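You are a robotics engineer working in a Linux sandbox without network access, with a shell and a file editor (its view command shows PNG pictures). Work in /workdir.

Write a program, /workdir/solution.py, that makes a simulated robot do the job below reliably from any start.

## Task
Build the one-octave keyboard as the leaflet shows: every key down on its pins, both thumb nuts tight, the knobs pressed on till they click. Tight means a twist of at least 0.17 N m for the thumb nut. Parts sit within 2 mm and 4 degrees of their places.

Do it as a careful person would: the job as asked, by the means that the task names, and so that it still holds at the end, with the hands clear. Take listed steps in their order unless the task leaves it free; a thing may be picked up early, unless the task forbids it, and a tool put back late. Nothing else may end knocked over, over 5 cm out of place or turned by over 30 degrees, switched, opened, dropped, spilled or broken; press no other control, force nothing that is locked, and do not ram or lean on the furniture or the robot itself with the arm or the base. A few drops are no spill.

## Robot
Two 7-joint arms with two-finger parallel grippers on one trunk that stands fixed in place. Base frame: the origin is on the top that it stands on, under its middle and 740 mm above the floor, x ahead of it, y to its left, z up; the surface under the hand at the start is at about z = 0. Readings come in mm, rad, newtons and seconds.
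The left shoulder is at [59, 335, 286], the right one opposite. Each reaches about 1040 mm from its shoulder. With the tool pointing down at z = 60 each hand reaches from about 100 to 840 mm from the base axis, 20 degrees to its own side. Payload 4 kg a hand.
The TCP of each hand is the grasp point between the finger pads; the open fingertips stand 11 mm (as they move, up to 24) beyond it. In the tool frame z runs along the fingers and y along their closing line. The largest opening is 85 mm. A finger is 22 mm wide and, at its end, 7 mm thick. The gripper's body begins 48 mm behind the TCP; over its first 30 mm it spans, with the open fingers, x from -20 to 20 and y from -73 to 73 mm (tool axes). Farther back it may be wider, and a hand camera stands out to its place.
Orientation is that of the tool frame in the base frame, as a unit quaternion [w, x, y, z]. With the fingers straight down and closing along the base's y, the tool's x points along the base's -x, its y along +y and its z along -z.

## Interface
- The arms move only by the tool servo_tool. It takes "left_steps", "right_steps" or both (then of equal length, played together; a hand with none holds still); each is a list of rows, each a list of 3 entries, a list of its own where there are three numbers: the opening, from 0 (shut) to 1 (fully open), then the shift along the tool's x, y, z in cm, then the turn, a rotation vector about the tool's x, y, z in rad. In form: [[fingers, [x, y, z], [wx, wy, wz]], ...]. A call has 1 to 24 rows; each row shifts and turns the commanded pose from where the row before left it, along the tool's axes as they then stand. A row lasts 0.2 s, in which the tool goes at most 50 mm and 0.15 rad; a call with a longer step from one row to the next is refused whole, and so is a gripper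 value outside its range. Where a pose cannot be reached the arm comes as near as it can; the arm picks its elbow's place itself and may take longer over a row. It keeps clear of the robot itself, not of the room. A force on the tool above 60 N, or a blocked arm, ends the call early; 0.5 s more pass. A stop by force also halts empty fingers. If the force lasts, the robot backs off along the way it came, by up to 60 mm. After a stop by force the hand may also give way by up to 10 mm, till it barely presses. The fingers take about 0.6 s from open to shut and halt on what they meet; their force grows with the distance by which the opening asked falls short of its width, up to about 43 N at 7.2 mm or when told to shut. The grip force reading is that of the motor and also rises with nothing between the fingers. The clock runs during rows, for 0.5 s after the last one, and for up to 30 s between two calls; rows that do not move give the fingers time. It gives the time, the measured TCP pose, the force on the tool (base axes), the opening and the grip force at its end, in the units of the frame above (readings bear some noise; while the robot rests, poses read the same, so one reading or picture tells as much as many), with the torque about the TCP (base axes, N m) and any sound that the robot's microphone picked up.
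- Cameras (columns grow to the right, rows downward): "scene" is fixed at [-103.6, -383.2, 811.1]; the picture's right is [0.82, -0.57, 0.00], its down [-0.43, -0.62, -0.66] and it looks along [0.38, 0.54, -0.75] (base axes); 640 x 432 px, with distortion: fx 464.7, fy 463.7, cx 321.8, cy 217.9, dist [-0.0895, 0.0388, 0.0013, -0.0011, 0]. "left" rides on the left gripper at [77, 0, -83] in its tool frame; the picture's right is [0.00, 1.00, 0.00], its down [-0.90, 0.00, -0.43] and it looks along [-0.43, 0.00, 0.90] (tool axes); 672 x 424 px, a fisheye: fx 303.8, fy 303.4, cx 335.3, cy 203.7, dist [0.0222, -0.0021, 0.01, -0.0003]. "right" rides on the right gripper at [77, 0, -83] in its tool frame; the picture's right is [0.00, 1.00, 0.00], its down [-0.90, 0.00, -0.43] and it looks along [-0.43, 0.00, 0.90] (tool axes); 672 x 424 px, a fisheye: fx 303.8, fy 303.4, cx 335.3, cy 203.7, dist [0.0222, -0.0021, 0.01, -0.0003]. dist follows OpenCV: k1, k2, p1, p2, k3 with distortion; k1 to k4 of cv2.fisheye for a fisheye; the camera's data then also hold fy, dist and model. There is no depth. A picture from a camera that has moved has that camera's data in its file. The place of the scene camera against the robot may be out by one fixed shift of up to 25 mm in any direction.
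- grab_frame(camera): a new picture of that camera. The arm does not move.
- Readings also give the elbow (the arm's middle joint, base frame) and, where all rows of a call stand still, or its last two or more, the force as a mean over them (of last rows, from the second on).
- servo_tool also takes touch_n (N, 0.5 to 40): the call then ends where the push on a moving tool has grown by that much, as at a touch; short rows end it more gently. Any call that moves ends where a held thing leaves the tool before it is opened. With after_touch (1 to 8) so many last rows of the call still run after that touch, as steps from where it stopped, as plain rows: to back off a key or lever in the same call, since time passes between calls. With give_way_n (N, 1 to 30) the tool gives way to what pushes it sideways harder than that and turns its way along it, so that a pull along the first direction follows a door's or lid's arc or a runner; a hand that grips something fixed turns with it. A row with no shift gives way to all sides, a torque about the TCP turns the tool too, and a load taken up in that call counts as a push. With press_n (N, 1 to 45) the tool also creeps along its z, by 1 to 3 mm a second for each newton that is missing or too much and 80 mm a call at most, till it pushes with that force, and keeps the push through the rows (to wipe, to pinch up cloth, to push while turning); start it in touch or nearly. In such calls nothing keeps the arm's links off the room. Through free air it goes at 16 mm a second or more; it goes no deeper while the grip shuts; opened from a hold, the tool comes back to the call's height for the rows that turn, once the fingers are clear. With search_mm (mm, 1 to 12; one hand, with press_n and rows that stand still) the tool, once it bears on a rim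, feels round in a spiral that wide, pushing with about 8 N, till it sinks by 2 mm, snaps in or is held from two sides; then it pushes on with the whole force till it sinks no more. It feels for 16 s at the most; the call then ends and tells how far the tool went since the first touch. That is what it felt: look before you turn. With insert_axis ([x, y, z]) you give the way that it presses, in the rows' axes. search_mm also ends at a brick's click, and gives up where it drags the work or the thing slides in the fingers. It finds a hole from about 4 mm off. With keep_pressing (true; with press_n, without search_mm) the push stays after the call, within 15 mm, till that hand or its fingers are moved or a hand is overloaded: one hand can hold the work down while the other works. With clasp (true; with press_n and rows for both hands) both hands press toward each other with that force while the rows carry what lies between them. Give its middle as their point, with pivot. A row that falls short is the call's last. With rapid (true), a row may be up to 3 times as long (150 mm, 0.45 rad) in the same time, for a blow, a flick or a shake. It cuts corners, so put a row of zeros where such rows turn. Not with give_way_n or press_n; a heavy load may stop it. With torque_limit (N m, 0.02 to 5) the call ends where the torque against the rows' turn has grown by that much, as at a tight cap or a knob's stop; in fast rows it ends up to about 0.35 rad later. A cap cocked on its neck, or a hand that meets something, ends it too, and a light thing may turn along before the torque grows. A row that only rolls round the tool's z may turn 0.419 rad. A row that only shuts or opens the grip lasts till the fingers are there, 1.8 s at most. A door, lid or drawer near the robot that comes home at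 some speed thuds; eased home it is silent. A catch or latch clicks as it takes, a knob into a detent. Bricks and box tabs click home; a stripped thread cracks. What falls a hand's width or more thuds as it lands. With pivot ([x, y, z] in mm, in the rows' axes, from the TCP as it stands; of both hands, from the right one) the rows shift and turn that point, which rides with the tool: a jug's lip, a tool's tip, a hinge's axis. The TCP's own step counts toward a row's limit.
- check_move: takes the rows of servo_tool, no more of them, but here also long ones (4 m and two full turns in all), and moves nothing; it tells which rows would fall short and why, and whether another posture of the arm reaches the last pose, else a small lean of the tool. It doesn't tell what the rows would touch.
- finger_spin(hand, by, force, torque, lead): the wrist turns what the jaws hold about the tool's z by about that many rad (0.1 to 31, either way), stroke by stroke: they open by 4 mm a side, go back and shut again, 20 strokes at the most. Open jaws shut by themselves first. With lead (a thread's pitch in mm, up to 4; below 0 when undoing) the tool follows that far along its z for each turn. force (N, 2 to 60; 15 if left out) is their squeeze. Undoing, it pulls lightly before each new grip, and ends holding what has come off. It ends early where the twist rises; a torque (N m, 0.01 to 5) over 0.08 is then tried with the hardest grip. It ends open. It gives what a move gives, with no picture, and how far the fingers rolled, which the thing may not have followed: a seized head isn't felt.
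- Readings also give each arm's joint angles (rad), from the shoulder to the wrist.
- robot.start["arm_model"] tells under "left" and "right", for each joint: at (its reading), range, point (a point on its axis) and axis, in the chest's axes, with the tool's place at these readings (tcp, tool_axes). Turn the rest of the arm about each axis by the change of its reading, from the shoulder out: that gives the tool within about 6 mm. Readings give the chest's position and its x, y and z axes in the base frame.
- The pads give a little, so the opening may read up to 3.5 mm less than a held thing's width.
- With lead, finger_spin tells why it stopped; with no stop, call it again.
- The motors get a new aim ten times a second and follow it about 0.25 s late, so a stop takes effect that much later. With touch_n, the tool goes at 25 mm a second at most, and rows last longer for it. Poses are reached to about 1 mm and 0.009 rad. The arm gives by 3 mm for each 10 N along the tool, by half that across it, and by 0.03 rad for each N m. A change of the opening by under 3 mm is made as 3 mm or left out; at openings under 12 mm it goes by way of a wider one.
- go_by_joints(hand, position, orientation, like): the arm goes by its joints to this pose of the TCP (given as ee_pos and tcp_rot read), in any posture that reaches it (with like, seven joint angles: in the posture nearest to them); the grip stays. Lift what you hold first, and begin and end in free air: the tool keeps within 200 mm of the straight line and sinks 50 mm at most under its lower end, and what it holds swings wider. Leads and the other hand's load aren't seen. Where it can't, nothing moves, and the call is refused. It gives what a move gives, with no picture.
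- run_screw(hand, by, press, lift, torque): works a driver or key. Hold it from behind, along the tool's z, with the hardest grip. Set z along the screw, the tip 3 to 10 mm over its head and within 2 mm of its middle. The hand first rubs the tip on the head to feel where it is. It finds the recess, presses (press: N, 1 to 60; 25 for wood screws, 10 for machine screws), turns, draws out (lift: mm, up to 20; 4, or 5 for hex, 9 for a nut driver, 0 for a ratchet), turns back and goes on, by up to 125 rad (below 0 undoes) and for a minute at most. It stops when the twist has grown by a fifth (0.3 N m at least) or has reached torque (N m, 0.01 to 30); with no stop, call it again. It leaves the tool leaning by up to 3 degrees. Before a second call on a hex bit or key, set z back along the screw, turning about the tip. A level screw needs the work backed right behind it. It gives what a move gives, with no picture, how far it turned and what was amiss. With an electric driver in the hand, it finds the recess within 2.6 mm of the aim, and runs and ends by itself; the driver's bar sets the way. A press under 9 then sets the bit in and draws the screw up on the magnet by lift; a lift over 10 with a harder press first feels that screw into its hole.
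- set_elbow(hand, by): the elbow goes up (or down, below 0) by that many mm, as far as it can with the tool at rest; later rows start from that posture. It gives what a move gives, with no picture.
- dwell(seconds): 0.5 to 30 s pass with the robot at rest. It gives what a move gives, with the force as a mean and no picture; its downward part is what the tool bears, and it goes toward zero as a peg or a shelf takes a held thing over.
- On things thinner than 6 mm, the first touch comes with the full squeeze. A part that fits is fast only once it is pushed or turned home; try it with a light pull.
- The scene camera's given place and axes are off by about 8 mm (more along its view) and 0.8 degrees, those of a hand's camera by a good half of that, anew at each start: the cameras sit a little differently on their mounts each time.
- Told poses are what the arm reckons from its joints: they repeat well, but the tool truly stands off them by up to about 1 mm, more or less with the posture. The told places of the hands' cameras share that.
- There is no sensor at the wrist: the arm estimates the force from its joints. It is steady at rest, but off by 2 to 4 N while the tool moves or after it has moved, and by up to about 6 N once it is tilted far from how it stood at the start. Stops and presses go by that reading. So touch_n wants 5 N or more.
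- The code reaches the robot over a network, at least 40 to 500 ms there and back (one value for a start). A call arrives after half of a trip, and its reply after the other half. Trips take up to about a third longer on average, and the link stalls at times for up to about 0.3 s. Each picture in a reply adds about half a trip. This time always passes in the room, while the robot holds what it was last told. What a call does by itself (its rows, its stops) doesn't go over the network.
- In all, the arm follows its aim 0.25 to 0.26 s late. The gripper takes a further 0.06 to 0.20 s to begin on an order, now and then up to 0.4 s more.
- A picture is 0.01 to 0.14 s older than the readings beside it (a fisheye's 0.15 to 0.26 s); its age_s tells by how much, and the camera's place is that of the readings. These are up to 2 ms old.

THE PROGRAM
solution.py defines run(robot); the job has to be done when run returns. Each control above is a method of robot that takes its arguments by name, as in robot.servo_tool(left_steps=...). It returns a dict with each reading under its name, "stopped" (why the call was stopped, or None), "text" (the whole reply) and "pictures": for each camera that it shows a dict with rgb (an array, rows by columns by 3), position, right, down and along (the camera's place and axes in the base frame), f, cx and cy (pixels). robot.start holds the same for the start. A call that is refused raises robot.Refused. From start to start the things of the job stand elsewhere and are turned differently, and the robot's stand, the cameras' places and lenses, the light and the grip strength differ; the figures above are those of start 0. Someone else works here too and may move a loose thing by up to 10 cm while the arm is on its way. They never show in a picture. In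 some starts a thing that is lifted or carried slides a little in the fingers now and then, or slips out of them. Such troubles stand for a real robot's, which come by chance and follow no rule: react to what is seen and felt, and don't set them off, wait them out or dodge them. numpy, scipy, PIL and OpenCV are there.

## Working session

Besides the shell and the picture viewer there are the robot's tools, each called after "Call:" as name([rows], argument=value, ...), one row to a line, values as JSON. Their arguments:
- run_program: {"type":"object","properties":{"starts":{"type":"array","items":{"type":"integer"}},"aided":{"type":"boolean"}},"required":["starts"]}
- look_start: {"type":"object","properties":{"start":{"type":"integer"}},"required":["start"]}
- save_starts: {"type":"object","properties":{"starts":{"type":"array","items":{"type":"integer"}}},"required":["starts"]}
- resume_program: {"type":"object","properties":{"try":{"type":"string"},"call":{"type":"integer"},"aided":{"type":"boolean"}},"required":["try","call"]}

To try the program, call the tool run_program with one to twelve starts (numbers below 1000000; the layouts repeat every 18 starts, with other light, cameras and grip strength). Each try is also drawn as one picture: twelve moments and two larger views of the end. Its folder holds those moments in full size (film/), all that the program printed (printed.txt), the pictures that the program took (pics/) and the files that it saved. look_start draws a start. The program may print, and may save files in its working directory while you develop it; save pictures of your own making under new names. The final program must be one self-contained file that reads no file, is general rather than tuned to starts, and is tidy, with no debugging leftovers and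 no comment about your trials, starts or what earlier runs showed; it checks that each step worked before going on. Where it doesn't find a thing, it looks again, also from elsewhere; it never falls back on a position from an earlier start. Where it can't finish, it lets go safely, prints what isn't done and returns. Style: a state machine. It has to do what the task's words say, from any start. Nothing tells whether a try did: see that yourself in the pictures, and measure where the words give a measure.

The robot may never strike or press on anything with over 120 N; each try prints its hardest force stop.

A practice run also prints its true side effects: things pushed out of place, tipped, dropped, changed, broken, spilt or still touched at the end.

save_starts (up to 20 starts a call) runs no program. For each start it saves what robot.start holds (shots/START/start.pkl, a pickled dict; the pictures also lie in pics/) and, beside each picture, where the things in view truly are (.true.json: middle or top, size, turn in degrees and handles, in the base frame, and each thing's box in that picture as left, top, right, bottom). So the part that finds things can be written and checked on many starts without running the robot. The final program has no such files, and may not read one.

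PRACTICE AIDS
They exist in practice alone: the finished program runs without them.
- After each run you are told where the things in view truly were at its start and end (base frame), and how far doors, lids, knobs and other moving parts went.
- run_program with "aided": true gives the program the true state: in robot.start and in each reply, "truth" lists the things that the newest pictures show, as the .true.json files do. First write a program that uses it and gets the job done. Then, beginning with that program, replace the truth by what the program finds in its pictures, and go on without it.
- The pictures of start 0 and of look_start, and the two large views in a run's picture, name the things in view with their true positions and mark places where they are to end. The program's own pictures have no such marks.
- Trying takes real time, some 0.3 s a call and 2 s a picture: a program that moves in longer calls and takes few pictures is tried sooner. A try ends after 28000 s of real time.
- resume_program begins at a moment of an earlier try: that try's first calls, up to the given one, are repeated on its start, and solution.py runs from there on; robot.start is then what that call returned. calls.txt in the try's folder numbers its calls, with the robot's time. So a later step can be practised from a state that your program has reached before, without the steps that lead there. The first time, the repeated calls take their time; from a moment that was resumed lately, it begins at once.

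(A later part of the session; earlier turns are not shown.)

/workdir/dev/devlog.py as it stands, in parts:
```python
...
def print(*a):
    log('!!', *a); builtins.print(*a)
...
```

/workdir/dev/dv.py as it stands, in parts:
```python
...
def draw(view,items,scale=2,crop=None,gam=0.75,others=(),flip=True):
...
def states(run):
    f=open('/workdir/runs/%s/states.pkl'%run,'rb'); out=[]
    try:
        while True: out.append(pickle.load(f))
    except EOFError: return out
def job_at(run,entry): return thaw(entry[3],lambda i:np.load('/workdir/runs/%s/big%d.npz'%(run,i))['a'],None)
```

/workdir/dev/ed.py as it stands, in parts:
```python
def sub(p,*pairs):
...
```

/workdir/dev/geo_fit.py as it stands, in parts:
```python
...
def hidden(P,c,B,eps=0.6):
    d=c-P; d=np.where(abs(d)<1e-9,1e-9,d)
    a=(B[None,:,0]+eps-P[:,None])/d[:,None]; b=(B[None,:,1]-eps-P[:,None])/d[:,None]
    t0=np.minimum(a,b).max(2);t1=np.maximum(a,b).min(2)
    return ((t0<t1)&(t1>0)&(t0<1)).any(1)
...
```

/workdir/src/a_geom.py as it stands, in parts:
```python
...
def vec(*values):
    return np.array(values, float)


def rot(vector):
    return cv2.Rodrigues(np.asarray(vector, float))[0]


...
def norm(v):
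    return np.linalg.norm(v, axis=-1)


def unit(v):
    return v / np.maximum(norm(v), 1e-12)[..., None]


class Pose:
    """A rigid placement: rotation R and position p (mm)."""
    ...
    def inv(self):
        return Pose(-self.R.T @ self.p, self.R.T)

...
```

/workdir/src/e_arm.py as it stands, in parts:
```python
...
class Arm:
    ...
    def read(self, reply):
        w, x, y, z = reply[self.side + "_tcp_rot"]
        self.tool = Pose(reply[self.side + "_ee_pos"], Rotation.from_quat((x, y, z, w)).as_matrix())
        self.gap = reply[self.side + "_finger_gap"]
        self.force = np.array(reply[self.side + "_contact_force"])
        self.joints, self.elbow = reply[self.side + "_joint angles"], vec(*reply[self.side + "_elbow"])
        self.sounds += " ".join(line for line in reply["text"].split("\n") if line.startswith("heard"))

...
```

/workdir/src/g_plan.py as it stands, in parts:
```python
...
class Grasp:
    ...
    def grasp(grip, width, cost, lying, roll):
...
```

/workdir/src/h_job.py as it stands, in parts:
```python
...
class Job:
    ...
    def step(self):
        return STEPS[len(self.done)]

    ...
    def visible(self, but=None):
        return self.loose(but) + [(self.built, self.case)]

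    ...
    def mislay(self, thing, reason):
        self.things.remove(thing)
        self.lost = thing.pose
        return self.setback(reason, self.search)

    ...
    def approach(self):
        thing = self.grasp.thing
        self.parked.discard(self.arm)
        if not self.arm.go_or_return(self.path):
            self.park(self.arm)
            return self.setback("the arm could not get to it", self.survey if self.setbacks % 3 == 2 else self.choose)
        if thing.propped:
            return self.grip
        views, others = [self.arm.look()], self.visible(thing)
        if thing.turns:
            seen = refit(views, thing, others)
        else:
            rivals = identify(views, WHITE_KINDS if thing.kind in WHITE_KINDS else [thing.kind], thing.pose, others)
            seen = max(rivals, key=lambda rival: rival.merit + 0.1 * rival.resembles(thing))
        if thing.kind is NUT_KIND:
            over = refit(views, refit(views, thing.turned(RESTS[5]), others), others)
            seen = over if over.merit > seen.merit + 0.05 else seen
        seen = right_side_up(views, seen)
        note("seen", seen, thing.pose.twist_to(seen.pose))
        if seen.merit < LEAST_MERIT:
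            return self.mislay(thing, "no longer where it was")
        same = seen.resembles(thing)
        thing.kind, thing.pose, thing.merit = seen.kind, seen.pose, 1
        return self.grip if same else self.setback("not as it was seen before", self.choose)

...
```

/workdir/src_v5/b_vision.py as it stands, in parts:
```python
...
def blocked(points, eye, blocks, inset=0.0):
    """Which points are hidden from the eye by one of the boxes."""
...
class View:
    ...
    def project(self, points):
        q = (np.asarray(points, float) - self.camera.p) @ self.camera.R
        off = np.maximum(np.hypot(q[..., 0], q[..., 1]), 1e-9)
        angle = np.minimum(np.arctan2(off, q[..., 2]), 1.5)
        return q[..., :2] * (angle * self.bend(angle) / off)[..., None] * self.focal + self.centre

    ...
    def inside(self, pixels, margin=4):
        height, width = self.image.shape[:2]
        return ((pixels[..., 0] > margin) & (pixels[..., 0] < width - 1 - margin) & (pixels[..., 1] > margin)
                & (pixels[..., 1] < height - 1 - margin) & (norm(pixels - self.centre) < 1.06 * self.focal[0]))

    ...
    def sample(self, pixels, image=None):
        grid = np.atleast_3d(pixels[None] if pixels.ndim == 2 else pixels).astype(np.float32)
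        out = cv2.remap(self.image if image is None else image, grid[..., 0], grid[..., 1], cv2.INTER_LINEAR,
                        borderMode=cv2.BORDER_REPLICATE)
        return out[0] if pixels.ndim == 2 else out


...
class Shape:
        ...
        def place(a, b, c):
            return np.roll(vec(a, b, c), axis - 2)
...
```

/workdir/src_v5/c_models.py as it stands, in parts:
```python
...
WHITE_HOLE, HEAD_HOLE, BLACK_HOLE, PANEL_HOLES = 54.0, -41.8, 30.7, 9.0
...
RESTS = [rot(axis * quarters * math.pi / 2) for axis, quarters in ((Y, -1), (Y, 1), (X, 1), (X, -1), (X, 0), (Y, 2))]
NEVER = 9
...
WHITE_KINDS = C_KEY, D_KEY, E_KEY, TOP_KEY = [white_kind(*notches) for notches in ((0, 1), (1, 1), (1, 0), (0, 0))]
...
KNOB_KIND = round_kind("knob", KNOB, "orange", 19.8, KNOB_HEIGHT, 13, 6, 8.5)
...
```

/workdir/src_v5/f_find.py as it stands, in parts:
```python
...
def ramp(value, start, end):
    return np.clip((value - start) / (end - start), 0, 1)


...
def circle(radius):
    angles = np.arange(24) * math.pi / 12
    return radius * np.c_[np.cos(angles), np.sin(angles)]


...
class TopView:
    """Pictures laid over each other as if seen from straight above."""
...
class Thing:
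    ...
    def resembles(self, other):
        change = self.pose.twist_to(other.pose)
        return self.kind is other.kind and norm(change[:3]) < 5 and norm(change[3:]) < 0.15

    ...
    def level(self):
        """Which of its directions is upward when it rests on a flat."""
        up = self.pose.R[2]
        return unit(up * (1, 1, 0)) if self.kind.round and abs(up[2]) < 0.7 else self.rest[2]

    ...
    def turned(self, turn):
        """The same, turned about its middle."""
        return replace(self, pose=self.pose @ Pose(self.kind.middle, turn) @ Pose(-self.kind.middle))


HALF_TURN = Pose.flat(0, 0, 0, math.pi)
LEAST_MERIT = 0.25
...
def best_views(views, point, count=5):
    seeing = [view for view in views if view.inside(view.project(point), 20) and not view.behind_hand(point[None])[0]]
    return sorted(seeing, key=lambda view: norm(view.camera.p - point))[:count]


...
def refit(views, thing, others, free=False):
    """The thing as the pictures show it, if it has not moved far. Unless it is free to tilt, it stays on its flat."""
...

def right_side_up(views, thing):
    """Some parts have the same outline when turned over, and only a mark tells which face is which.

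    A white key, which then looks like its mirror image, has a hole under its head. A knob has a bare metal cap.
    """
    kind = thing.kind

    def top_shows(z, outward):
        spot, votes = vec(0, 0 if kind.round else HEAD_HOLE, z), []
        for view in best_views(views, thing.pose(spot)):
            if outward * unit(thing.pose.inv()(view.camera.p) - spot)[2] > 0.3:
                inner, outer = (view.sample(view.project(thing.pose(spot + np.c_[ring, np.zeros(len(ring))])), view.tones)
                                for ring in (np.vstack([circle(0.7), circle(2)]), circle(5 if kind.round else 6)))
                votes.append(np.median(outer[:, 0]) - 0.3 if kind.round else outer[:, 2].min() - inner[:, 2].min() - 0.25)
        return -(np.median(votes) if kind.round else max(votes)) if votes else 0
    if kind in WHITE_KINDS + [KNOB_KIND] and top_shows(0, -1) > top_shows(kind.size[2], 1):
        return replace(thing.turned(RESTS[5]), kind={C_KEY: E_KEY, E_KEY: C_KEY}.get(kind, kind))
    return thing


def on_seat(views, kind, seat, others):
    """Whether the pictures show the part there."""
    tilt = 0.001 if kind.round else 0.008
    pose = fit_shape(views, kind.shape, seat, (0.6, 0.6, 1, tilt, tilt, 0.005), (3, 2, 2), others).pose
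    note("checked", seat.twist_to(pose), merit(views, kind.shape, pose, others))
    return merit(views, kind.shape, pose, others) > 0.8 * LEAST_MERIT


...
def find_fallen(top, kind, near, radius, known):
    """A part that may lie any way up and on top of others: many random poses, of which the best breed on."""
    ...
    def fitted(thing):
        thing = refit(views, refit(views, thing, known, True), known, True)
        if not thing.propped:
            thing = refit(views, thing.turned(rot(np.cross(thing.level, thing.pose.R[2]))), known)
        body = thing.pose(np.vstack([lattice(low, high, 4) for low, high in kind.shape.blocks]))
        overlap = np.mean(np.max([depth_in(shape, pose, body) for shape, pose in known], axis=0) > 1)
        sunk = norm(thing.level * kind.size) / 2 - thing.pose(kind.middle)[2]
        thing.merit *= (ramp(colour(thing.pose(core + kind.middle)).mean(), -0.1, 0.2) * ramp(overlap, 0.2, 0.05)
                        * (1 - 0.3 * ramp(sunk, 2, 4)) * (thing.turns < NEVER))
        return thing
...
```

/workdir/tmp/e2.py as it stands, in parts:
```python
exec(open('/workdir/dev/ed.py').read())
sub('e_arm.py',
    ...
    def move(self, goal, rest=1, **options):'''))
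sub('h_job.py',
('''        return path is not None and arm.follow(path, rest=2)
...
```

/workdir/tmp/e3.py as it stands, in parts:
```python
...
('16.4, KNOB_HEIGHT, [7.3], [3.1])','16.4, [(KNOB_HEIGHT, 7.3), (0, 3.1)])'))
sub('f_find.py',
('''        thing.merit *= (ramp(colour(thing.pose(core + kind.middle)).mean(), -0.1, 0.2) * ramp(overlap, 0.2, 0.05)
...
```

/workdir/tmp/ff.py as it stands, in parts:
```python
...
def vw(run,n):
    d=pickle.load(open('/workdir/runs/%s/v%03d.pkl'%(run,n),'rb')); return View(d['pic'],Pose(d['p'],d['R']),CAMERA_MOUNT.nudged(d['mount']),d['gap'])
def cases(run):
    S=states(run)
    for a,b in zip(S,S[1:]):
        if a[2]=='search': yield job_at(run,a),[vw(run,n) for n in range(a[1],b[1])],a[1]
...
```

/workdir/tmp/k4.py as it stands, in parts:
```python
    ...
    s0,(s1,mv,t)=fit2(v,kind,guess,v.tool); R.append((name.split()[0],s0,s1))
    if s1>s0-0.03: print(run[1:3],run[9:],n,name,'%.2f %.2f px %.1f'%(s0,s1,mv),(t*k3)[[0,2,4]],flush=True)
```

```bash
cd /workdir; cat src/a_geom.py src/b_vision.py
```

```text
import math
import re
from collections import defaultdict
from dataclasses import dataclass, field, replace
from functools import cached_property, lru_cache
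from itertools import product

import cv2
import numpy as np
from scipy.spatial.transform import Rotation

# ---------------------------------------------------------------- poses


def vec(*values):
    return np.array(values, float)


def rot(vector):
    return cv2.Rodrigues(np.asarray(vector, float))[0]


def rotvec(matrix):
    return Rotation.from_matrix(matrix).as_rotvec()


def wrap(angle):
    return (angle + math.pi) % (2 * math.pi) - math.pi


def norm(v):
    return np.linalg.norm(v, axis=-1)


def unit(v):
    return v / np.maximum(norm(v), 1e-12)[..., None]


class Pose:
    """A rigid placement: rotation R and position p (mm)."""

    def __init__(self, p=(0, 0, 0), R=None):
        self.p = np.array(p, float)
        self.R = np.eye(3) if R is None else np.array(R, float)

    @staticmethod
    def flat(x, y, z=0.0, yaw=0.0):
        return Pose((x, y, z), rot((0, 0, yaw)))

    def __matmul__(self, other):
        return Pose(self(other.p), self.R @ other.R)

    def __call__(self, points):
        return np.asarray(points, float) @ self.R.T + self.p

    def inv(self):
        return Pose(-self.R.T @ self.p, self.R.T)

    def nudged(self, twist):
        """Shifted and turned along its own axes."""
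        return self @ Pose(twist[:3], rot(twist[3:]))

    def twist_to(self, other):
        step = self.inv() @ other
        return np.r_[step.p, rotvec(step.R)]

    def shifted(self, by):
        return Pose(self.p + by, self.R)

    def raised(self, by):
        return self.shifted((0, 0, by))

    def backed(self, by):
        """Drawn back along its own z."""
        return self.shifted(-by * self.R[:, 2])

    @property
    def yaw(self):
        return math.atan2(self.R[1, 0] - self.R[0, 1], self.R[0, 0] + self.R[1, 1])

    @property
    def tilt(self):
        return math.acos(min(1.0, max(-1.0, self.R[2, 2])))


# ---------------------------------------------------------------- cameras and edge fitting

CAMERA_MOUNT = Pose((77, 0, -83), np.array([[0, -0.9032, -0.4292], [1, 0, 0], [0, -0.4292, 0.9032]]))
PAD_LENGTH = 37.5


def tip_reach(gap):
    """How far the fingertips stand beyond the TCP at this opening."""
    return 24.1 - 13.0 * (gap / 85.0) ** 2.8


def hand_blocks(gap):
    """Boxes (tool frame) that enclose the gripper as its own camera sees it."""
    tip, half = tip_reach(gap), gap / 2
    sizes = [(12, half - 0.8, half + 8.5, tip - 40, tip + 1), (14, half + 1, half + 17, tip - 64, tip - 4),
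             (20, min(half, 22) + 6, half + 37, -90, tip - 31), (36, 0, 60, -130, -66)]
    right = [[(-x, y0, z0), (x, y1, z1)] for x, y0, y1, z0, z1 in sizes]
    left = [[(-x, -y1, z0), (x, -y0, z1)] for x, y0, y1, z0, z1 in sizes]
    return np.array(right + left, float)


def blocked(points, eye, blocks, inset=0.0):
    """Which points are hidden from the eye by one of the boxes."""
    if len(blocks) == 0:
        return np.zeros(len(points), bool)
    way = eye - points
    way = np.where(abs(way) < 1e-9, 1e-9, way)[:, None]
    a = (blocks[None, :, 0] + inset - points[:, None]) / way
    b = (blocks[None, :, 1] - inset - points[:, None]) / way
    enter, leave = np.minimum(a, b).max(2), np.maximum(a, b).min(2)
    return ((enter < leave) & (leave > 0) & (enter < 1)).any(1)


class View:
    """A picture of a hand's fisheye camera and where it was taken."""

    def __init__(self, picture, tool, mount, gap):
        self.image = np.asarray(picture["rgb"], np.float32)
        self.focal = vec(picture["f"], picture["fy"])
        self.centre = vec(picture["cx"], picture["cy"])
        self.dist = np.array(picture["dist"], float)
        self.tool, self.gap = tool, gap
        self.camera = tool @ mount

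    @cached_property
    def tones(self):
        """For each pixel: how red, how blue and how bright it is (logarithms), and whether it shows the room."""
        height, width = self.image.shape[:2]
        pixels = np.stack(np.meshgrid(np.arange(2, width, 4), np.arange(2, height, 4)), -1).reshape(-1, 2)
        clear = self.inside(pixels) & ~self.behind_hand(self.camera.p + 400 * self.rays(pixels))
        clear = cv2.erode(clear.reshape(-1, len(range(2, width, 4))).astype(np.float32), np.ones((3, 3)))
        red, green, blue = cv2.split(np.log(self.image + 6))
        return cv2.merge([red - green, blue - green, (red + green + blue) / 3, cv2.resize(clear, (width, height))])

    def bend(self, angle):
        k, sq = self.dist, angle * angle
        return 1 + sq * (k[0] + sq * (k[1] + sq * (k[2] + sq * k[3])))

    def project(self, points):
        q = (np.asarray(points, float) - self.camera.p) @ self.camera.R
        off = np.maximum(np.hypot(q[..., 0], q[..., 1]), 1e-9)
        angle = np.minimum(np.arctan2(off, q[..., 2]), 1.5)
        return q[..., :2] * (angle * self.bend(angle) / off)[..., None] * self.focal + self.centre

    def rays(self, pixels):
        q = (np.asarray(pixels, float) - self.centre) / self.focal
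        radius = np.maximum(norm(q), 1e-9)
        angle = radius
        for _ in range(6):
            angle = radius / self.bend(angle)
        local = np.concatenate([q * (np.sin(angle) / radius)[..., None], np.cos(angle)[..., None]], -1)
        return local @ self.camera.R.T

    def at_height(self, pixels, z):
        rays = self.rays(pixels)
        return self.camera.p + rays * ((z - self.camera.p[2]) / np.minimum(rays[..., 2], -1e-3))[..., None]

    def inside(self, pixels, margin=4):
        height, width = self.image.shape[:2]
        return ((pixels[..., 0] > margin) & (pixels[..., 0] < width - 1 - margin) & (pixels[..., 1] > margin)
                & (pixels[..., 1] < height - 1 - margin) & (norm(pixels - self.centre) < 1.06 * self.focal[0]))

    def behind_hand(self, points):
        back = self.tool.inv()
        return blocked(back(points), back(self.camera.p), hand_blocks(self.gap))

    def sample(self, pixels, image=None):
        grid = np.atleast_3d(pixels[None] if pixels.ndim == 2 else pixels).astype(np.float32)
        out = cv2.remap(self.image if image is None else image, grid[..., 0], grid[..., 1], cv2.INTER_LINEAR,
                        borderMode=cv2.BORDER_REPLICATE)
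        return out[0] if pixels.ndim == 2 else out


PLAIN, REDNESS = 0, 1


class Shape:
    """A rigid thing as points along its edges, and as boxes that hide what lies behind it."""

    def __init__(self, spacing=2.5, of_hand=False):
        self.spacing, self.of_hand = spacing, of_hand
        self.edges = np.zeros((0, 16))
        self.blocks = np.zeros((0, 2, 3))

    def add(self, points, along, face_a, face_b, radius=0.0, crease=True, colour=PLAIN, side=0):
        rows = np.zeros((len(points), 16))
        rows[:, 0:3], rows[:, 3:6], rows[:, 6:9], rows[:, 9:12] = points, along, face_a, face_b
        rows[:, 12:] = radius, crease and not radius, colour, side
        self.edges = np.vstack([self.edges, rows])

    def line(self, a, b, face_a, face_b, margin=1.0, **style):
        a, b = vec(*a), vec(*b)
        length = norm(b - a)
        if length > 2 * margin + 0.5:
            count = max(1, round((length - 2 * margin) / self.spacing))
            steps = margin + (np.arange(count) + 0.5) * (length - 2 * margin) / count
            self.add(a + steps[:, None] * (b - a) / length, (b - a) / length, face_a, face_b, **style)

    def block(self, low, high):
        self.blocks = np.concatenate([self.blocks, [np.sort([low, high], axis=0)]])

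    def prism(self, outline, start, end, axis=2, **style):
        """A counter-clockwise outline drawn out along an axis."""
        def place(a, b, c):
            return np.roll(vec(a, b, c), axis - 2)
        corners = np.array(outline, float)
        sides = unit(np.roll(corners, -1, 0) - corners)
        normals = [place(s[1], -s[0], 0) for s in sides]
        for i, (a, b) in enumerate(zip(corners, np.roll(corners, -1, 0))):
            self.line(place(*a, start), place(*b, start), normals[i], place(0, 0, -1), **style)
            self.line(place(*a, end), place(*b, end), normals[i], place(0, 0, 1), **style)
            if sides[i - 1] @ (sides[i][1], -sides[i][0]) > 0:
                self.line(place(*a, start), place(*a, end), normals[i - 1], normals[i], **style)

    def box(self, low, high, radius=0.0, **style):
        low, high = np.sort([low, high], axis=0)
        self.block(low + 0.6 * radius, high - 0.6 * radius)
        (x0, y0, z0), (x1, y1, z1) = low + radius, high - radius
        self.prism([(x0, y0), (x1, y0), (x1, y1), (x0, y1)], z0, z1, radius=radius, **style)

    def rod(self, x, y, radius, z0, z1, **style):
        for side in (-1, 1):
            self.line((x, y, z0), (x, y, z1), 0, 0, margin=0, radius=radius, side=side, **style)

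    def ring(self, x, y, z, radius, up=1, hole=False, count=32, **style):
        angles = (np.arange(count) + 0.5) * 2 * math.pi / count
        out = np.c_[np.cos(angles), np.sin(angles), np.zeros(count)]
        self.add((x, y, z) + radius * out, np.cross((0, 0, 1), out), (0, 0, up), (0, 0, up) if hole else out, **style)

    def joined(self, other, shift):
        shape = Shape()
        shape.edges = np.vstack([self.edges, other.edges + np.r_[shift, np.zeros(13)]])
        shape.blocks = np.concatenate([self.blocks, other.blocks + shift])
        return shape

    def outline(self, eye):
        """The edge points that show from the eye (own frame), their directions and their rows."""
        rows = self.edges
        points, along, face_a, face_b = rows[:, 0:3], rows[:, 3:6], rows[:, 6:9], rows[:, 9:12]
        radius, crease, side = rows[:, 12], rows[:, 13] > 0, rows[:, 15]
        sight = unit(eye - points)
        facing_a, facing_b = (face_a * sight).sum(1), (face_b * sight).sum(1)
        across = unit(np.cross(along, sight))
        sign = np.where(side != 0, side, np.sign((across * (face_a + face_b)).sum(1)))
        points = points + across * (sign * radius)[:, None]
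        shows = (side != 0) | (facing_a * facing_b < 0) | (crease & (facing_a > 0.12) & (facing_b > 0.12))
        shows &= abs((along * sight).sum(1)) < 0.95
        index = np.flatnonzero(shows)
        index = index[~blocked(points[index], eye, self.blocks, 0.25)]
        return points[index], along[index], index


def find_edges(view, pixels, normals, colours, reach):
    """For each point, the offset along its normal to the best edge near it, and that edge's strength."""
    steps = np.arange(-reach - 2.5, reach + 2.51, 0.5)
    line = pixels[:, None] + normals[:, None] * steps[None, :, None]
    along = normals[:, None, ::-1] * (1, -1)
    profile = sum(view.sample(line + k * along) for k in (-1.2, 0, 1.2)) / 3
    profile = 16 * np.sqrt(profile + 8)
    red = colours == REDNESS
    profile[red] = (profile[red, :, 0] - profile[red, :, 1])[..., None] * 0.8
    slope = norm(2 * (profile[:, 4:] - profile[:, :-4]) + 2 * (profile[:, 3:-1] - profile[:, 1:-3])) / 6
    steps = steps[3:-3]
    before, here, after = slope[:, :-2], slope[:, 1:-1], slope[:, 2:]
    merit = np.where((here > before) & (here >= after), np.sqrt(here) * np.exp(-1.5 * (steps / reach) ** 2), 0)
    best = np.arange(len(pixels)), merit.argmax(1)
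    curve = np.minimum(before[best] - 2 * here[best] + after[best], -1e-6)
    offset = steps[best[1]] + np.clip(0.25 * (before[best] - after[best]) / curve, -0.25, 0.25)
    return offset, np.where(merit[best] > 0, here[best], 0)


@dataclass
class Edges:
    """Edge points of a shape (own frame) matched with points of a picture."""
    view: View
    points: np.ndarray
    normals: np.ndarray
    found: np.ndarray
    trust: np.ndarray
    index: np.ndarray

    def misses(self, pose):
        return ((self.view.project(pose(self.points)) - self.found) * self.normals).sum(1)


def match_edges(view, shape, pose, reach, others=()):
    points, along, index = shape.outline(pose.inv()(view.camera.p))
    world = pose(points)
    pixels = view.project(world)
    keep = view.inside(pixels)
    if not shape.of_hand:
        keep &= ~view.behind_hand(world)
    for other, place in others:
        back = place.inv()
        keep &= ~blocked(back(world), back(view.camera.p), other.blocks, -0.8)
    points, along, index, pixels = points[keep], along[keep], index[keep], pixels[keep]
    if len(points) == 0:
        return Edges(view, points, pixels, pixels, np.zeros(0), index)
    normals = unit(view.project(pose(points + 0.1 * along)) - pixels)[:, ::-1] * (-1, 1)
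    offset, strength = find_edges(view, pixels, normals, shape.edges[index, 14], reach)
    trust = np.clip((strength - 2.5) / 5, 0, 1)
    return Edges(view, points, normals, pixels + normals * offset[:, None], trust, index)


@dataclass
class Fit:
    pose: Pose
    support: float      # share of the edge points in view that lie on an edge of the picture
    count: int          # how many do


def adjust(terms, sigma, reaches, start=None):
    """Finds the unknowns (zero, give or take sigma) that put the shapes' edges on those in the pictures.

    Each term is a view, a shape, a function from the unknowns to the shape's pose, and what may hide it.
    """
    sigma = np.array(sigma, float)
    x = np.zeros(len(sigma)) if start is None else start / sigma
    eye = np.eye(len(sigma))
    for reach in reaches:
        matches = [(match_edges(view, shape, place(x * sigma), reach, others), place)
                   for view, shape, place, others in terms]

        def misses(at):
            return np.concatenate([match.misses(place(at * sigma)) for match, place in matches])
        base = misses(x)
        trust = np.concatenate([match.trust for match, _ in matches])
        jacobian = np.array([(misses(x + 1e-3 * probe) - base) * 1e3 for probe in eye]).T
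        step = np.zeros(len(sigma))
        for scale in np.geomspace(0.6, 0.25, 6) * reach:
            weight = trust / (1 + ((base + jacobian @ step) / scale) ** 2) ** 2 / max(1.0, 0.3 * reach) ** 2
            step = -np.linalg.solve(jacobian.T @ (jacobian * weight[:, None]) + eye, jacobian.T @ (weight * base) + x)
        x = x + step
    good = trust * (abs(base + jacobian @ step) < 0.9)
    return x * sigma, good.sum() / max(len(good), 1), int(good.sum())


def fit_shape(views, shape, guess, sigma, reaches=(8, 5, 3, 2), others=(), start=None):
    """Moves a shape from a guess (good to sigma, own axes) until it matches the pictures."""
    terms = [(view, shape, guess.nudged, others) for view in views]
    twist, support, count = adjust(terms, sigma, reaches, None if start is None else guess.twist_to(start))
    return Fit(guess.nudged(twist), support, count)


def scan_shape(views, shape, guess, sigma, others=(), tries=800):
    """Of many poses around a guess, the one whose edges fall on the most contrast."""
    twists = np.random.default_rng(0).normal(size=(tries, 6)) * sigma
    turns = guess.R @ Rotation.from_rotvec(twists[:, 3:]).as_matrix()
    score = np.zeros(tries)
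    for view in views:
        match = match_edges(view, shape, guess, 2, others)
        if len(match.points):
            pixels = view.project(match.points @ turns.transpose(0, 2, 1) + guess(twists[:, None, :3]))
            one, other = (view.sample(pixels + way * match.normals, view.tones) for way in (-1.5, 1.5))
            score += np.minimum(norm((one - other)[..., :3]), 0.3).sum(1)
    return guess.nudged(twists[score.argmax()])


def agreement(views, shape, pose, others=()):
    """The share of a shape's edges that show in the pictures. Its ends count as much as its sides."""
    matches = [match_edges(view, shape, pose, 2, others) for view in views]
    shown = np.concatenate([match.trust * (abs(match.misses(pose)) < 0.9) for match in matches])
    lengthwise = np.concatenate([abs(shape.edges[match.index, 4]) > 0.7 for match in matches])
    return np.mean([shown[group].sum() / (group.sum() + 4) for group in (lengthwise, ~lengthwise)])


def merit(views, shape, pose, others=()):
    """The same, beyond what chance gives at that spot."""
    beside = [pose.nudged(vec(x, y, 0, 0, 0, 0)) for x in (-5, 5) for y in (-5, 5)]
    return agreement(views, shape, pose, others) - np.mean([agreement(views, shape, place, others) for place in beside])
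```

```bash
cd /workdir; cat > tmp/r6.py <<'EOF'
exec(open('/workdir/tmp/ff.py').read().split("if __name__")[0])
run='022_start43'
for job,V,n in cases(run):
    print('search',n,job.step.name)
    if n!=32: continue
    known=job.visible(); f=find_fallen(TopView(V),job.step.kind,job.lost,140,known); print(f.pose.p,f.pose.R[2],f.merit)
    for rest,flip in product(RESTS,(Pose(),HALF_TURN)):
        if abs(rest[1,1])>.9:
            t=f.turned(rest@flip.R); a=refit(V,refit(V,t,known,True),known,True)
            b=refit(V,a.turned(rot(np.cross(a.level,a.pose.R[2]))),known)
            sunk=norm(b.level*b.kind.size)/2-b.pose(b.kind.middle)[2]
            print(a.pose(a.kind.middle),a.pose.R[2],round(a.merit,2),a.propped,'|',b.pose(a.kind.middle),round(b.merit,2),'sunk %.1f'%sunk)
EOF
python tmp/r6.py; cat tmp/q11.py; echo; cat tmp/q12.py; cat runs/022_start43/printed.txt | head -30
```

```text
search 20 white key D
search 32 white key F
[ 316.89  -209.114    1.389] [0.001 0.    1.   ] 0.4516019978165997
[ 316.754 -206.6     13.23 ] [0.996 0.017 0.085] 0.43 False | [ 316.556 -206.656   11.854] 0.42 sunk -0.6
[ 316.367 -206.319    8.474] [-0.995  0.053  0.089] 0.46 True | [ 315.658 -207.125    8.449] 0.19 sunk 2.8
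[ 316.468 -206.558    8.585] [-0.998 -0.06  -0.001] 0.51 False | [ 315.614 -206.422    7.58 ] 0.25 sunk 3.7
[ 315.903 -206.522   11.739] [0.997 0.076 0.002] 0.35 False | [ 314.322 -206.912   11.498] 0.16 sunk -0.2
[ 317.1   -208.983   10.34 ] [-0.003 -0.039  0.999] 0.46 False | [ 316.885 -209.106    9.398] 0.46 sunk -1.4
[ 316.    -203.564   11.026] [-0.02   0.04   0.999] 0.45 False | [ 315.847 -203.533    9.841] 0.4 sunk -1.8
[ 316.129 -203.59    10.172] [ 0.009 -0.031 -0.999] 0.3 False | [ 315.991 -203.555    9.283] 0.33 sunk -1.3
[ 317.034 -209.095   10.908] [-0.007  0.051 -0.999] 0.37 False | [ 316.924 -209.202    9.953] 0.35 sunk -2.0
exec(open('/workdir/dev/dv.py').read())
def vw(run,n):
    d=pickle.load(open('/workdir/runs/%s/v%03d.pkl'%(run,n),'rb')); return View(d['pic'],Pose(d['p'],d['R']),CAMERA_MOUNT.nudged(d['mount']),d['gap'])
for run in sys.argv[1:]:
    out=[]
    for a in states(run):
        if a[2]!='approach': continue
        job=job_at(run,a); t=job.grasp.thing
        if not t.kind.round or t.propped: continue
        v=[vw(run,a[1])]; others=job.visible(t)
        m=[refit(v,refit(v,x,others),others).merit for x in (t,t.turned(RESTS[5]))]
        x=refit(v,t,others); out.append("v%d%s%d %.2f/%.2f%s%s"%(a[1],t.kind.name[0],t.turns,*m," FLIP"*(right_side_up(v,x) is not x),' <<<' if m[1]>m[0]-.03 else ''))
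    print(run,'; '.join(out[:12]),flush=True)

exec(open('/workdir/tmp/q11.py').read().split('for run in')[0])
def one(run,a):
    job=job_at(run,a); k=job.step.kind
    v=[vw(run,a[1]+i) for i in range(3)]; t0=time.time()
    f=find_fallen(TopView(v),k,job.lost,140,job.visible())
    g=refit(v,refit(v,f.turned(RESTS[5]),job.visible(),True),job.visible(),True)
    return 'v%d %s %s up %s m%.2f (flip %.2f)'%(a[1],k.name,f.pose.p.round(),f.pose.R[2].round(2),f.merit,g.merit)
for run in sys.argv[1:]:
    S=states(run); n=0
    for a,b in zip(S,S[1:]):
        if a[2]=='search' and b[1]-a[1]==3 and job_at(run,a).step.kind.round and n<4:
            n+=1; print(run[4:],one(run,a),flush=True)
white key D: it slipped from the fingers
white key F: set down, to be gripped anew
white key F: it slipped from the fingers
white key F: does not go on its pins
white key F: set down, to be gripped anew
white key F: not as it was seen before
white key F: does not go on its pins
white key F: set down, to be gripped anew
white key F: does not go on its pins
white key F: set down, to be gripped anew
white key F: does not go on its pins
white key F: set down, to be gripped anew
white key F: does not go on its pins
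white key F: set down, to be gripped anew
white key F: not as it was seen before
white key F: not as it was seen before
white key F: not as it was seen before
white key F: not as it was seen before
Not done: white key F, white key G, white key A, white key B, white key C', black key C#, black key D#, black key F#, black key G#, black key A#, panel, left thumb nut, right thumb nut, pitch knob, tone knob, level knob
```

```bash
cd /workdir; cat > tmp/r7.py <<'EOF'
exec(open('/workdir/tmp/ff.py').read().split("if __name__")[0])
run='022_start43'
for job,V,n in cases(run):
    if n!=32: continue
    known=job.visible(); f=find_fallen(TopView(V),job.step.kind,job.lost,140,known)
    rows=[[draw(v,[],3,(f.pose.p,520,330),gam=1) for v in V]]
    for k,(rest,flip) in enumerate([(r,fl) for r,fl in product(RESTS,(Pose(),HALF_TURN)) if abs(r[1,1])>.9]):
        if k in (0,2):
            t=f.turned(rest@flip.R); a=refit(V,refit(V,t,known,True),known,True)
            rows.append([draw(v,[(a.kind.shape,a.pose)],3,(f.pose.p,520,330),gam=1) for v in V])
    cv2.imwrite('tmp/a.png',np.vstack([np.hstack(r) for r in rows]))
EOF
python tmp/r7.py; grep -n "white\|key" runs/022_start43/*.txt | tail -5
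```

```text
runs/022_start43/printed.txt:15:white key F: not as it was seen before
runs/022_start43/printed.txt:16:white key F: not as it was seen before
runs/022_start43/printed.txt:17:white key F: not as it was seen before
runs/022_start43/printed.txt:18:white key F: not as it was seen before
runs/022_start43/printed.txt:19:Not done: white key F, white key G, white key A, white key B, white key C', black key C#, black key D#, black key F#, black key G#, black key A#, panel, left thumb nut, right thumb nut, pitch knob, tone knob, level knob
```

View /workdir/tmp/a.png

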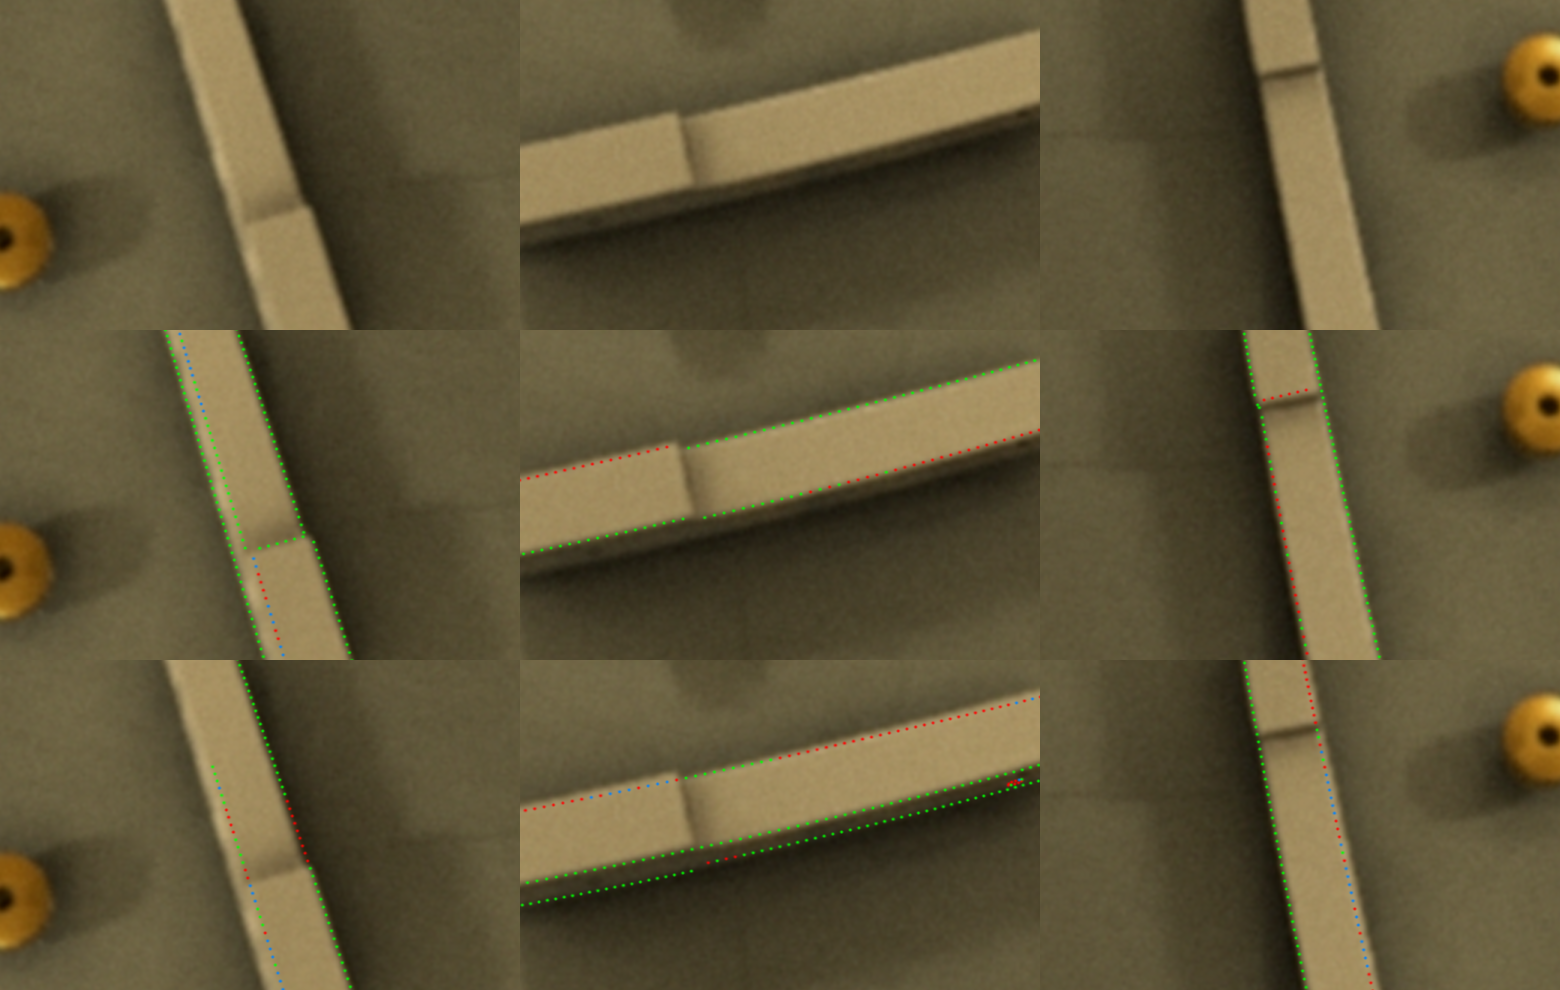

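```bash
cd /workdir; cat > tmp/r8.py <<'EOF'
exec(open('/workdir/tmp/ff.py').read().split("if __name__")[0])
def hole(views,pose,spot,outward=1):
    votes=[]
    for view in best_views(views,pose(spot)):
        if outward*unit(pose.inv()(view.camera.p)-spot)[2]>0.3:
            inner,outer=(view.sample(view.project(pose(spot+np.c_[ring,np.zeros(len(ring))])),view.tones) for ring in (np.vstack([circle(.7),circle(2)]),circle(4.2)))
            votes.append(np.median(outer[:,2])-inner[:,2].min())
    return votes
for run in sys.argv[1:]:
    out=[]
    for a in states(run):
        if a[2]!='approach': continue
        job=job_at(run,a); t=job.grasp.thing
        if t.kind not in WHITE_KINDS or t.propped or t.rest is not RESTS[4] and t.rest is not RESTS[5]: continue
        try: v=[vw(run,a[1])]
        except Exception: continue
        x=refit(v,t,job.visible(t)); o=1 if t.turns==0 else -1
        h=hole(v,x.pose,vec(0,WHITE_HOLE,8+8*o),o)
        out.append('%s%s'%('%.2f'%max(h) if h else '-','' if o>0 else 'u'))
    print(run,' '.join(out),flush=True)
EOF
ls -d runs/021* runs/022* | xargs -n1 basename | xargs -P 8 -n 3 python tmp/r8.py; nproc
```

```text
021_start212 1.55 1.18 1.43 1.88 1.86 1.80 1.66 1.49
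021_start202 1.86 1.82 2.25 2.09 1.59 2.38 1.88 1.68
021_start216 1.75 2.14 1.32 1.06 1.53 1.69 3.16 1.98 1.90 1.60
022_start44 1.11 1.29 1.46 1.34 1.60 1.30 1.84 2.54 1.66 1.40
022_start40 0.12 1.60 1.82 1.68 1.61 1.68 1.75 2.10 1.43 1.91
022_start52 1.61 1.78 1.56 1.73 1.22 1.74 2.52 1.81 1.84 1.75
021_start229 2.52 1.86 2.57 1.21 2.30 1.53 0.07 3.09 2.10 2.47
021_start204 1.26 1.28 1.38 0.91 1.40 1.33 1.74 1.80 1.64
021_start214 1.68 1.62 2.22 1.77 1.62 1.60 1.45 2.05 1.42
021_start218 1.43 1.24 1.60 3.01 1.57 0.71 1.57 2.18 2.20 1.93
022_start46 1.55 1.40 1.47 1.24 1.78 1.47 2.17 1.58 1.66
022_start53 1.78 1.61 1.73 1.65 1.45 1.60 1.65 1.78 1.42 2.06 1.83
022_start42 2.07 2.10 2.33 1.39 1.51 1.99 1.83 1.82 1.78 1.87
022_start37 1.63 2.06 2.10 1.43 1.74 3.34 2.25 2.03 2.44u 1.83
021_start225 2.06 1.81 1.78 1.66 1.36 1.32 1.65 1.16 1.73
021_start215 1.97 2.35 1.49 1.88 1.98 1.71 3.09 1.86 1.68
021_start208 1.45 1.27 1.76 0.02 2.21 1.50 1.60 1.77 2.06 1.46 1.53
022_start50 1.65 1.36 1.93 2.18 1.57 1.80 1.64 2.32
022_start39 1.55 1.55 1.42 2.09 1.09 1.57 1.24 2.10 2.30 1.15 1.45
022_start43 1.55 1.98 1.45 1.66 1.47 1.57 0.02 0.02 0.02 0.02 0.01 0.03 0.01 0.01 0.02 0.01
2
```

```bash
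cd /workdir; cp -r src src_v6; cat dev/ed.py; cat > tmp/e1.py <<'EOF'
exec(open('/workdir/dev/ed.py').read())
sub('f_find.py',
(('def right_side_up(views, thing):','def on_seat('), '''def face_tones(views, pose, spot, outward, radius):
    """From each picture that shows a spot on the top (outward 1) or the bottom (-1): the tones in it and around it."""
    return [[view.sample(view.project(pose(spot + np.c_[ring, np.zeros(len(ring))])), view.tones)
             for ring in (np.vstack([circle(0.7), circle(2)]), circle(radius))]
            for view in best_views(views, pose(spot)) if outward * unit(pose.inv()(view.camera.p) - spot)[2] > 0.3]


def right_side_up(views, thing):
    """Some parts have the same outline when turned over, and only a mark tells which face is which.

    A white key, which then looks like its mirror image, has a hole under its head. A knob has a bare metal cap.
    """
    kind = thing.kind

    def top_shows(z, outward):
        if kind.round:
            tones = face_tones(views, thing.pose, vec(0, 0, z), outward, 5)
            return 0.3 - np.median([np.median(outer[:, 0]) for _, outer in tones]) if tones else 0
        tones = face_tones(views, thing.pose, vec(0, HEAD_HOLE, z), outward, 6)
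        return min((0.25 + inner[:, 2].min() - outer[:, 2].min() for inner, outer in tones), default=0)
    if kind in WHITE_KINDS + [KNOB_KIND] and top_shows(0, -1) > top_shows(kind.size[2], 1):
        return replace(thing.turned(RESTS[5]), kind={C_KEY: E_KEY, E_KEY: C_KEY}.get(kind, kind))
    return thing


def lacks_hole(views, thing, others):
    """A white key on its side can pass for one that lies flat, but it shows no hole in the upper face of its tail."""
    if thing.kind not in WHITE_KINDS:
        return False
    outward = round(thing.level[2])
    spot = vec(0, WHITE_HOLE, 8 + 8 * outward)
    views = [view for view in views if not hidden(view, thing.pose(spot[None]), others)[0]]
    tones = face_tones(views, thing.pose, spot, outward, 4.2)
    return max((np.median(outer[:, 2]) - inner[:, 2].min() for inner, outer in tones), default=1) < 0.35


'''),
("* (1 - 0.3 * ramp(sunk, 2, 4)) * (thing.turns < NEVER))","* (1 - 0.3 * ramp(sunk, 2, 4)) * (1 - 0.35 * lacks_hole(views, thing, known))\n                        * (thing.turns < NEVER))"))
sub('b_vision.py',
('''    for other, place in others:
        back = place.inv()
        keep &= ~blocked(back(world), back(view.camera.p), other.blocks, -0.8)
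''',''),
("    keep = view.inside(pixels)\n","    keep = view.inside(pixels) & ~hidden(view, world, others)\n"),
("def match_edges(",'''def hidden(view, points, others):
    """Which points the other shapes hide in this picture."""
    behind = np.zeros(len(points), bool)
    for shape, pose in others:
        back = pose.inv()
        behind |= blocked(back(points), back(view.camera.p), shape.blocks, -0.8)
    return behind


def match_edges('''))
sub('h_job.py',
("        if seen.merit < LEAST_MERIT:\n            return self.mislay(thing, \"no longer","        if seen.merit < LEAST_MERIT or lacks_hole(views, seen, others):\n            return self.mislay(thing, \"no longer"))
EOF
python tmp/e1.py; grep -n "hidden" src/*.py; python tmp/r6.py | head -4
```

```text
def sub(p,*pairs):
    p='/workdir/src/'+p; s=open(p).read()
    for a,b in pairs:
        if isinstance(a,tuple):
            i=s.index(a[0]); j=s.index(a[1],i) if a[1] else len(s); s=s[:i]+b+s[j:]
        else:
            assert s.count(a)==1,(p,a,s.count(a)); s=s.replace(a,b)
    open(p,'w').write(s)
src/b_vision.py:25:    """Which points are hidden from the eye by one of the boxes."""
src/b_vision.py:208:def hidden(view, points, others):
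src/b_vision.py:221:    keep = view.inside(pixels) & ~hidden(view, world, others)
src/f_find.py:138:        heights, hidden = np.zeros(parts.shape, np.float32), distance > 14
src/f_find.py:144:                    hidden &= cv2.warpAffine(mask, np.c_[np.eye(2) * scale, shift], parts.shape[::-1]) == 0
src/f_find.py:145:            heights[hidden] = z + 10
src/f_find.py:288:    views = [view for view in views if not hidden(view, thing.pose(spot[None]), others)[0]]
search 20 white key D
search 32 white key F
[ 317.993 -214.529   11.806] [1.    0.001 0.001] 0.4272436740924125
[ 316.122 -203.591   10.123] [ 0.01  -0.03  -0.999] 0.31 False | [ 315.991 -203.553    9.266] 0.33 sunk -1.3
```

```bash
cd /workdir; sed -i 's/def hidden(view/def behind_others(view/; s/~hidden(view/~behind_others(view/' src/b_vision.py; sed -i 's/not hidden(view/not behind_others(view/' src/f_find.py
cat > tmp/r9.py <<'EOF'
exec(open('/workdir/tmp/ff.py').read().split("if __name__")[0])
for run in sys.argv[1:]:
    try: S=states(run)
    except Exception: continue
    for a,b in zip(S,S[1:]):
        if a[2]!='search' or b[2]!='choose' or b[1]-a[1]<2: continue
        try: job=job_at(run,a); after=job_at(run,b)
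        except Exception as e: print(run,'thaw',repr(e)); break
        if job.step.kind not in WHITE_KINDS: continue
        V=[vw(run,n) for n in range(a[1],b[1])]; old=after.things[-1]
        known=after.visible(old)
        f=find_fallen(TopView(V),job.step.kind,job.lost,140,known)
        same=f.resembles(old)
        print(run,a[1],'same' if same else 'DIFF old %s %s new %s %s'%(old.pose.p.round(),old.pose.R[2].round(2),f.pose.p.round(),f.pose.R[2].round(2)),'%.2f %.2f'%(old.merit,f.merit),'up',f.level.round(),'lack',lacks_hole(V,old,known),flush=True)
EOF
time (ls -d runs/019* runs/02[0-2]* | xargs -n1 basename | OMP_NUM_THREADS=1 xargs -P 2 -n 4 python tmp/r9.py)
```

```text
019_start12 20 same 0.75 0.75 up [1. 0. 0.] lack False
019_start20 28 same 0.73 0.73 up [0. 0. 1.] lack False
019_start20 35 same 0.64 0.64 up [1. 0. 0.] lack False
019_start12 30 same 0.78 0.78 up [0. 0. 1.] lack False
019_start29 38 same 0.82 0.82 up [0. 0. 1.] lack False
019_start12 35 same 0.72 0.72 up [0. 0. 1.] lack False
019_start9 18 same 0.69 0.69 up [0. 0. 1.] lack False
019_start13 17 same 0.74 0.74 up [0. 0. 1.] lack False
019_start9 37 same 0.74 0.74 up [0. 0. 1.] lack False
021_start204 32 same 0.68 0.68 up [0. 0. 1.] lack False
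020_start12 1 same 0.72 0.72 up [0. 0. 1.] lack False
021_start208 26 same 0.73 0.73 up [0. 0. 1.] lack False
021_start216 37 same 0.80 0.80 up [0. 0. 1.] lack False
021_start208 36 same 0.70 0.71 up [0. 0. 1.] lack False
021_start208 40 same 0.50 0.50 up [1. 0. 0.] lack False
021_start229 34 same 0.79 0.78 up [0. 0. 1.] lack False
022_start37 35 same 0.75 0.77 up [0. 0. 1.] lack False
021_start208 43 same 0.41 0.42 up [1. 0. 0.] lack False
021_start208 47 same 0.66 0.66 up [1. 0. 0.] lack False
022_start37 41 same 0.62 0.60 up [-1.  0.  0.] lack False
022_start37 45 same 0.58 0.58 up [1. 0. 0.] lack False
022_start42 18 same 0.66 0.66 up [0. 0. 1.] lack False
022_start37 52 same 0.78 0.78 up [-0.  0. -1.] lack False
022_start43 20 same 0.66 0.66 up [0. 0. 1.] lack False
022_start39 39 same 0.57 0.57 up [1. 0. 0.] lack False
022_start43 32 DIFF old [ 317. -209.    1.] [0. 0. 1.] new [ 318. -215.   12.] [1. 0. 0.] 0.46 0.43 up [1. 0. 0.] lack True
022_start40 17 same 0.82 0.82 up [0. 0. 1.] lack False
022_start44 20 same 0.86 0.86 up [0. 0. 1.] lack False
022_start44 45 same 0.81 0.81 up [0. 0. 1.] lack False
022_start40 21 same 0.72 0.73 up [0. 0. 1.] lack False
022_start46 32 same 0.37 0.36 up [1. 0. 0.] lack False
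022_start40 27 same 0.48 0.48 up [1. 0. 0.] lack False
022_start46 36 same 0.49 0.49 up [1. 0. 0.] lack False
022_start52 32 same 0.69 0.69 up [0. 0. 1.] lack False
022_start52 39 same 0.43 0.45 up [-0.  0. -1.] lack False
022_start53 17 same 0.78 0.78 up [0. 0. 1.] lack False
022_start53 26 same 0.83 0.83 up [0. 0. 1.] lack False
022_start53 38 same 0.65 0.65 up [0. 0. 1.] lack False
real	3m4.793s
user	5m35.618s
sys	0m2.343s
```

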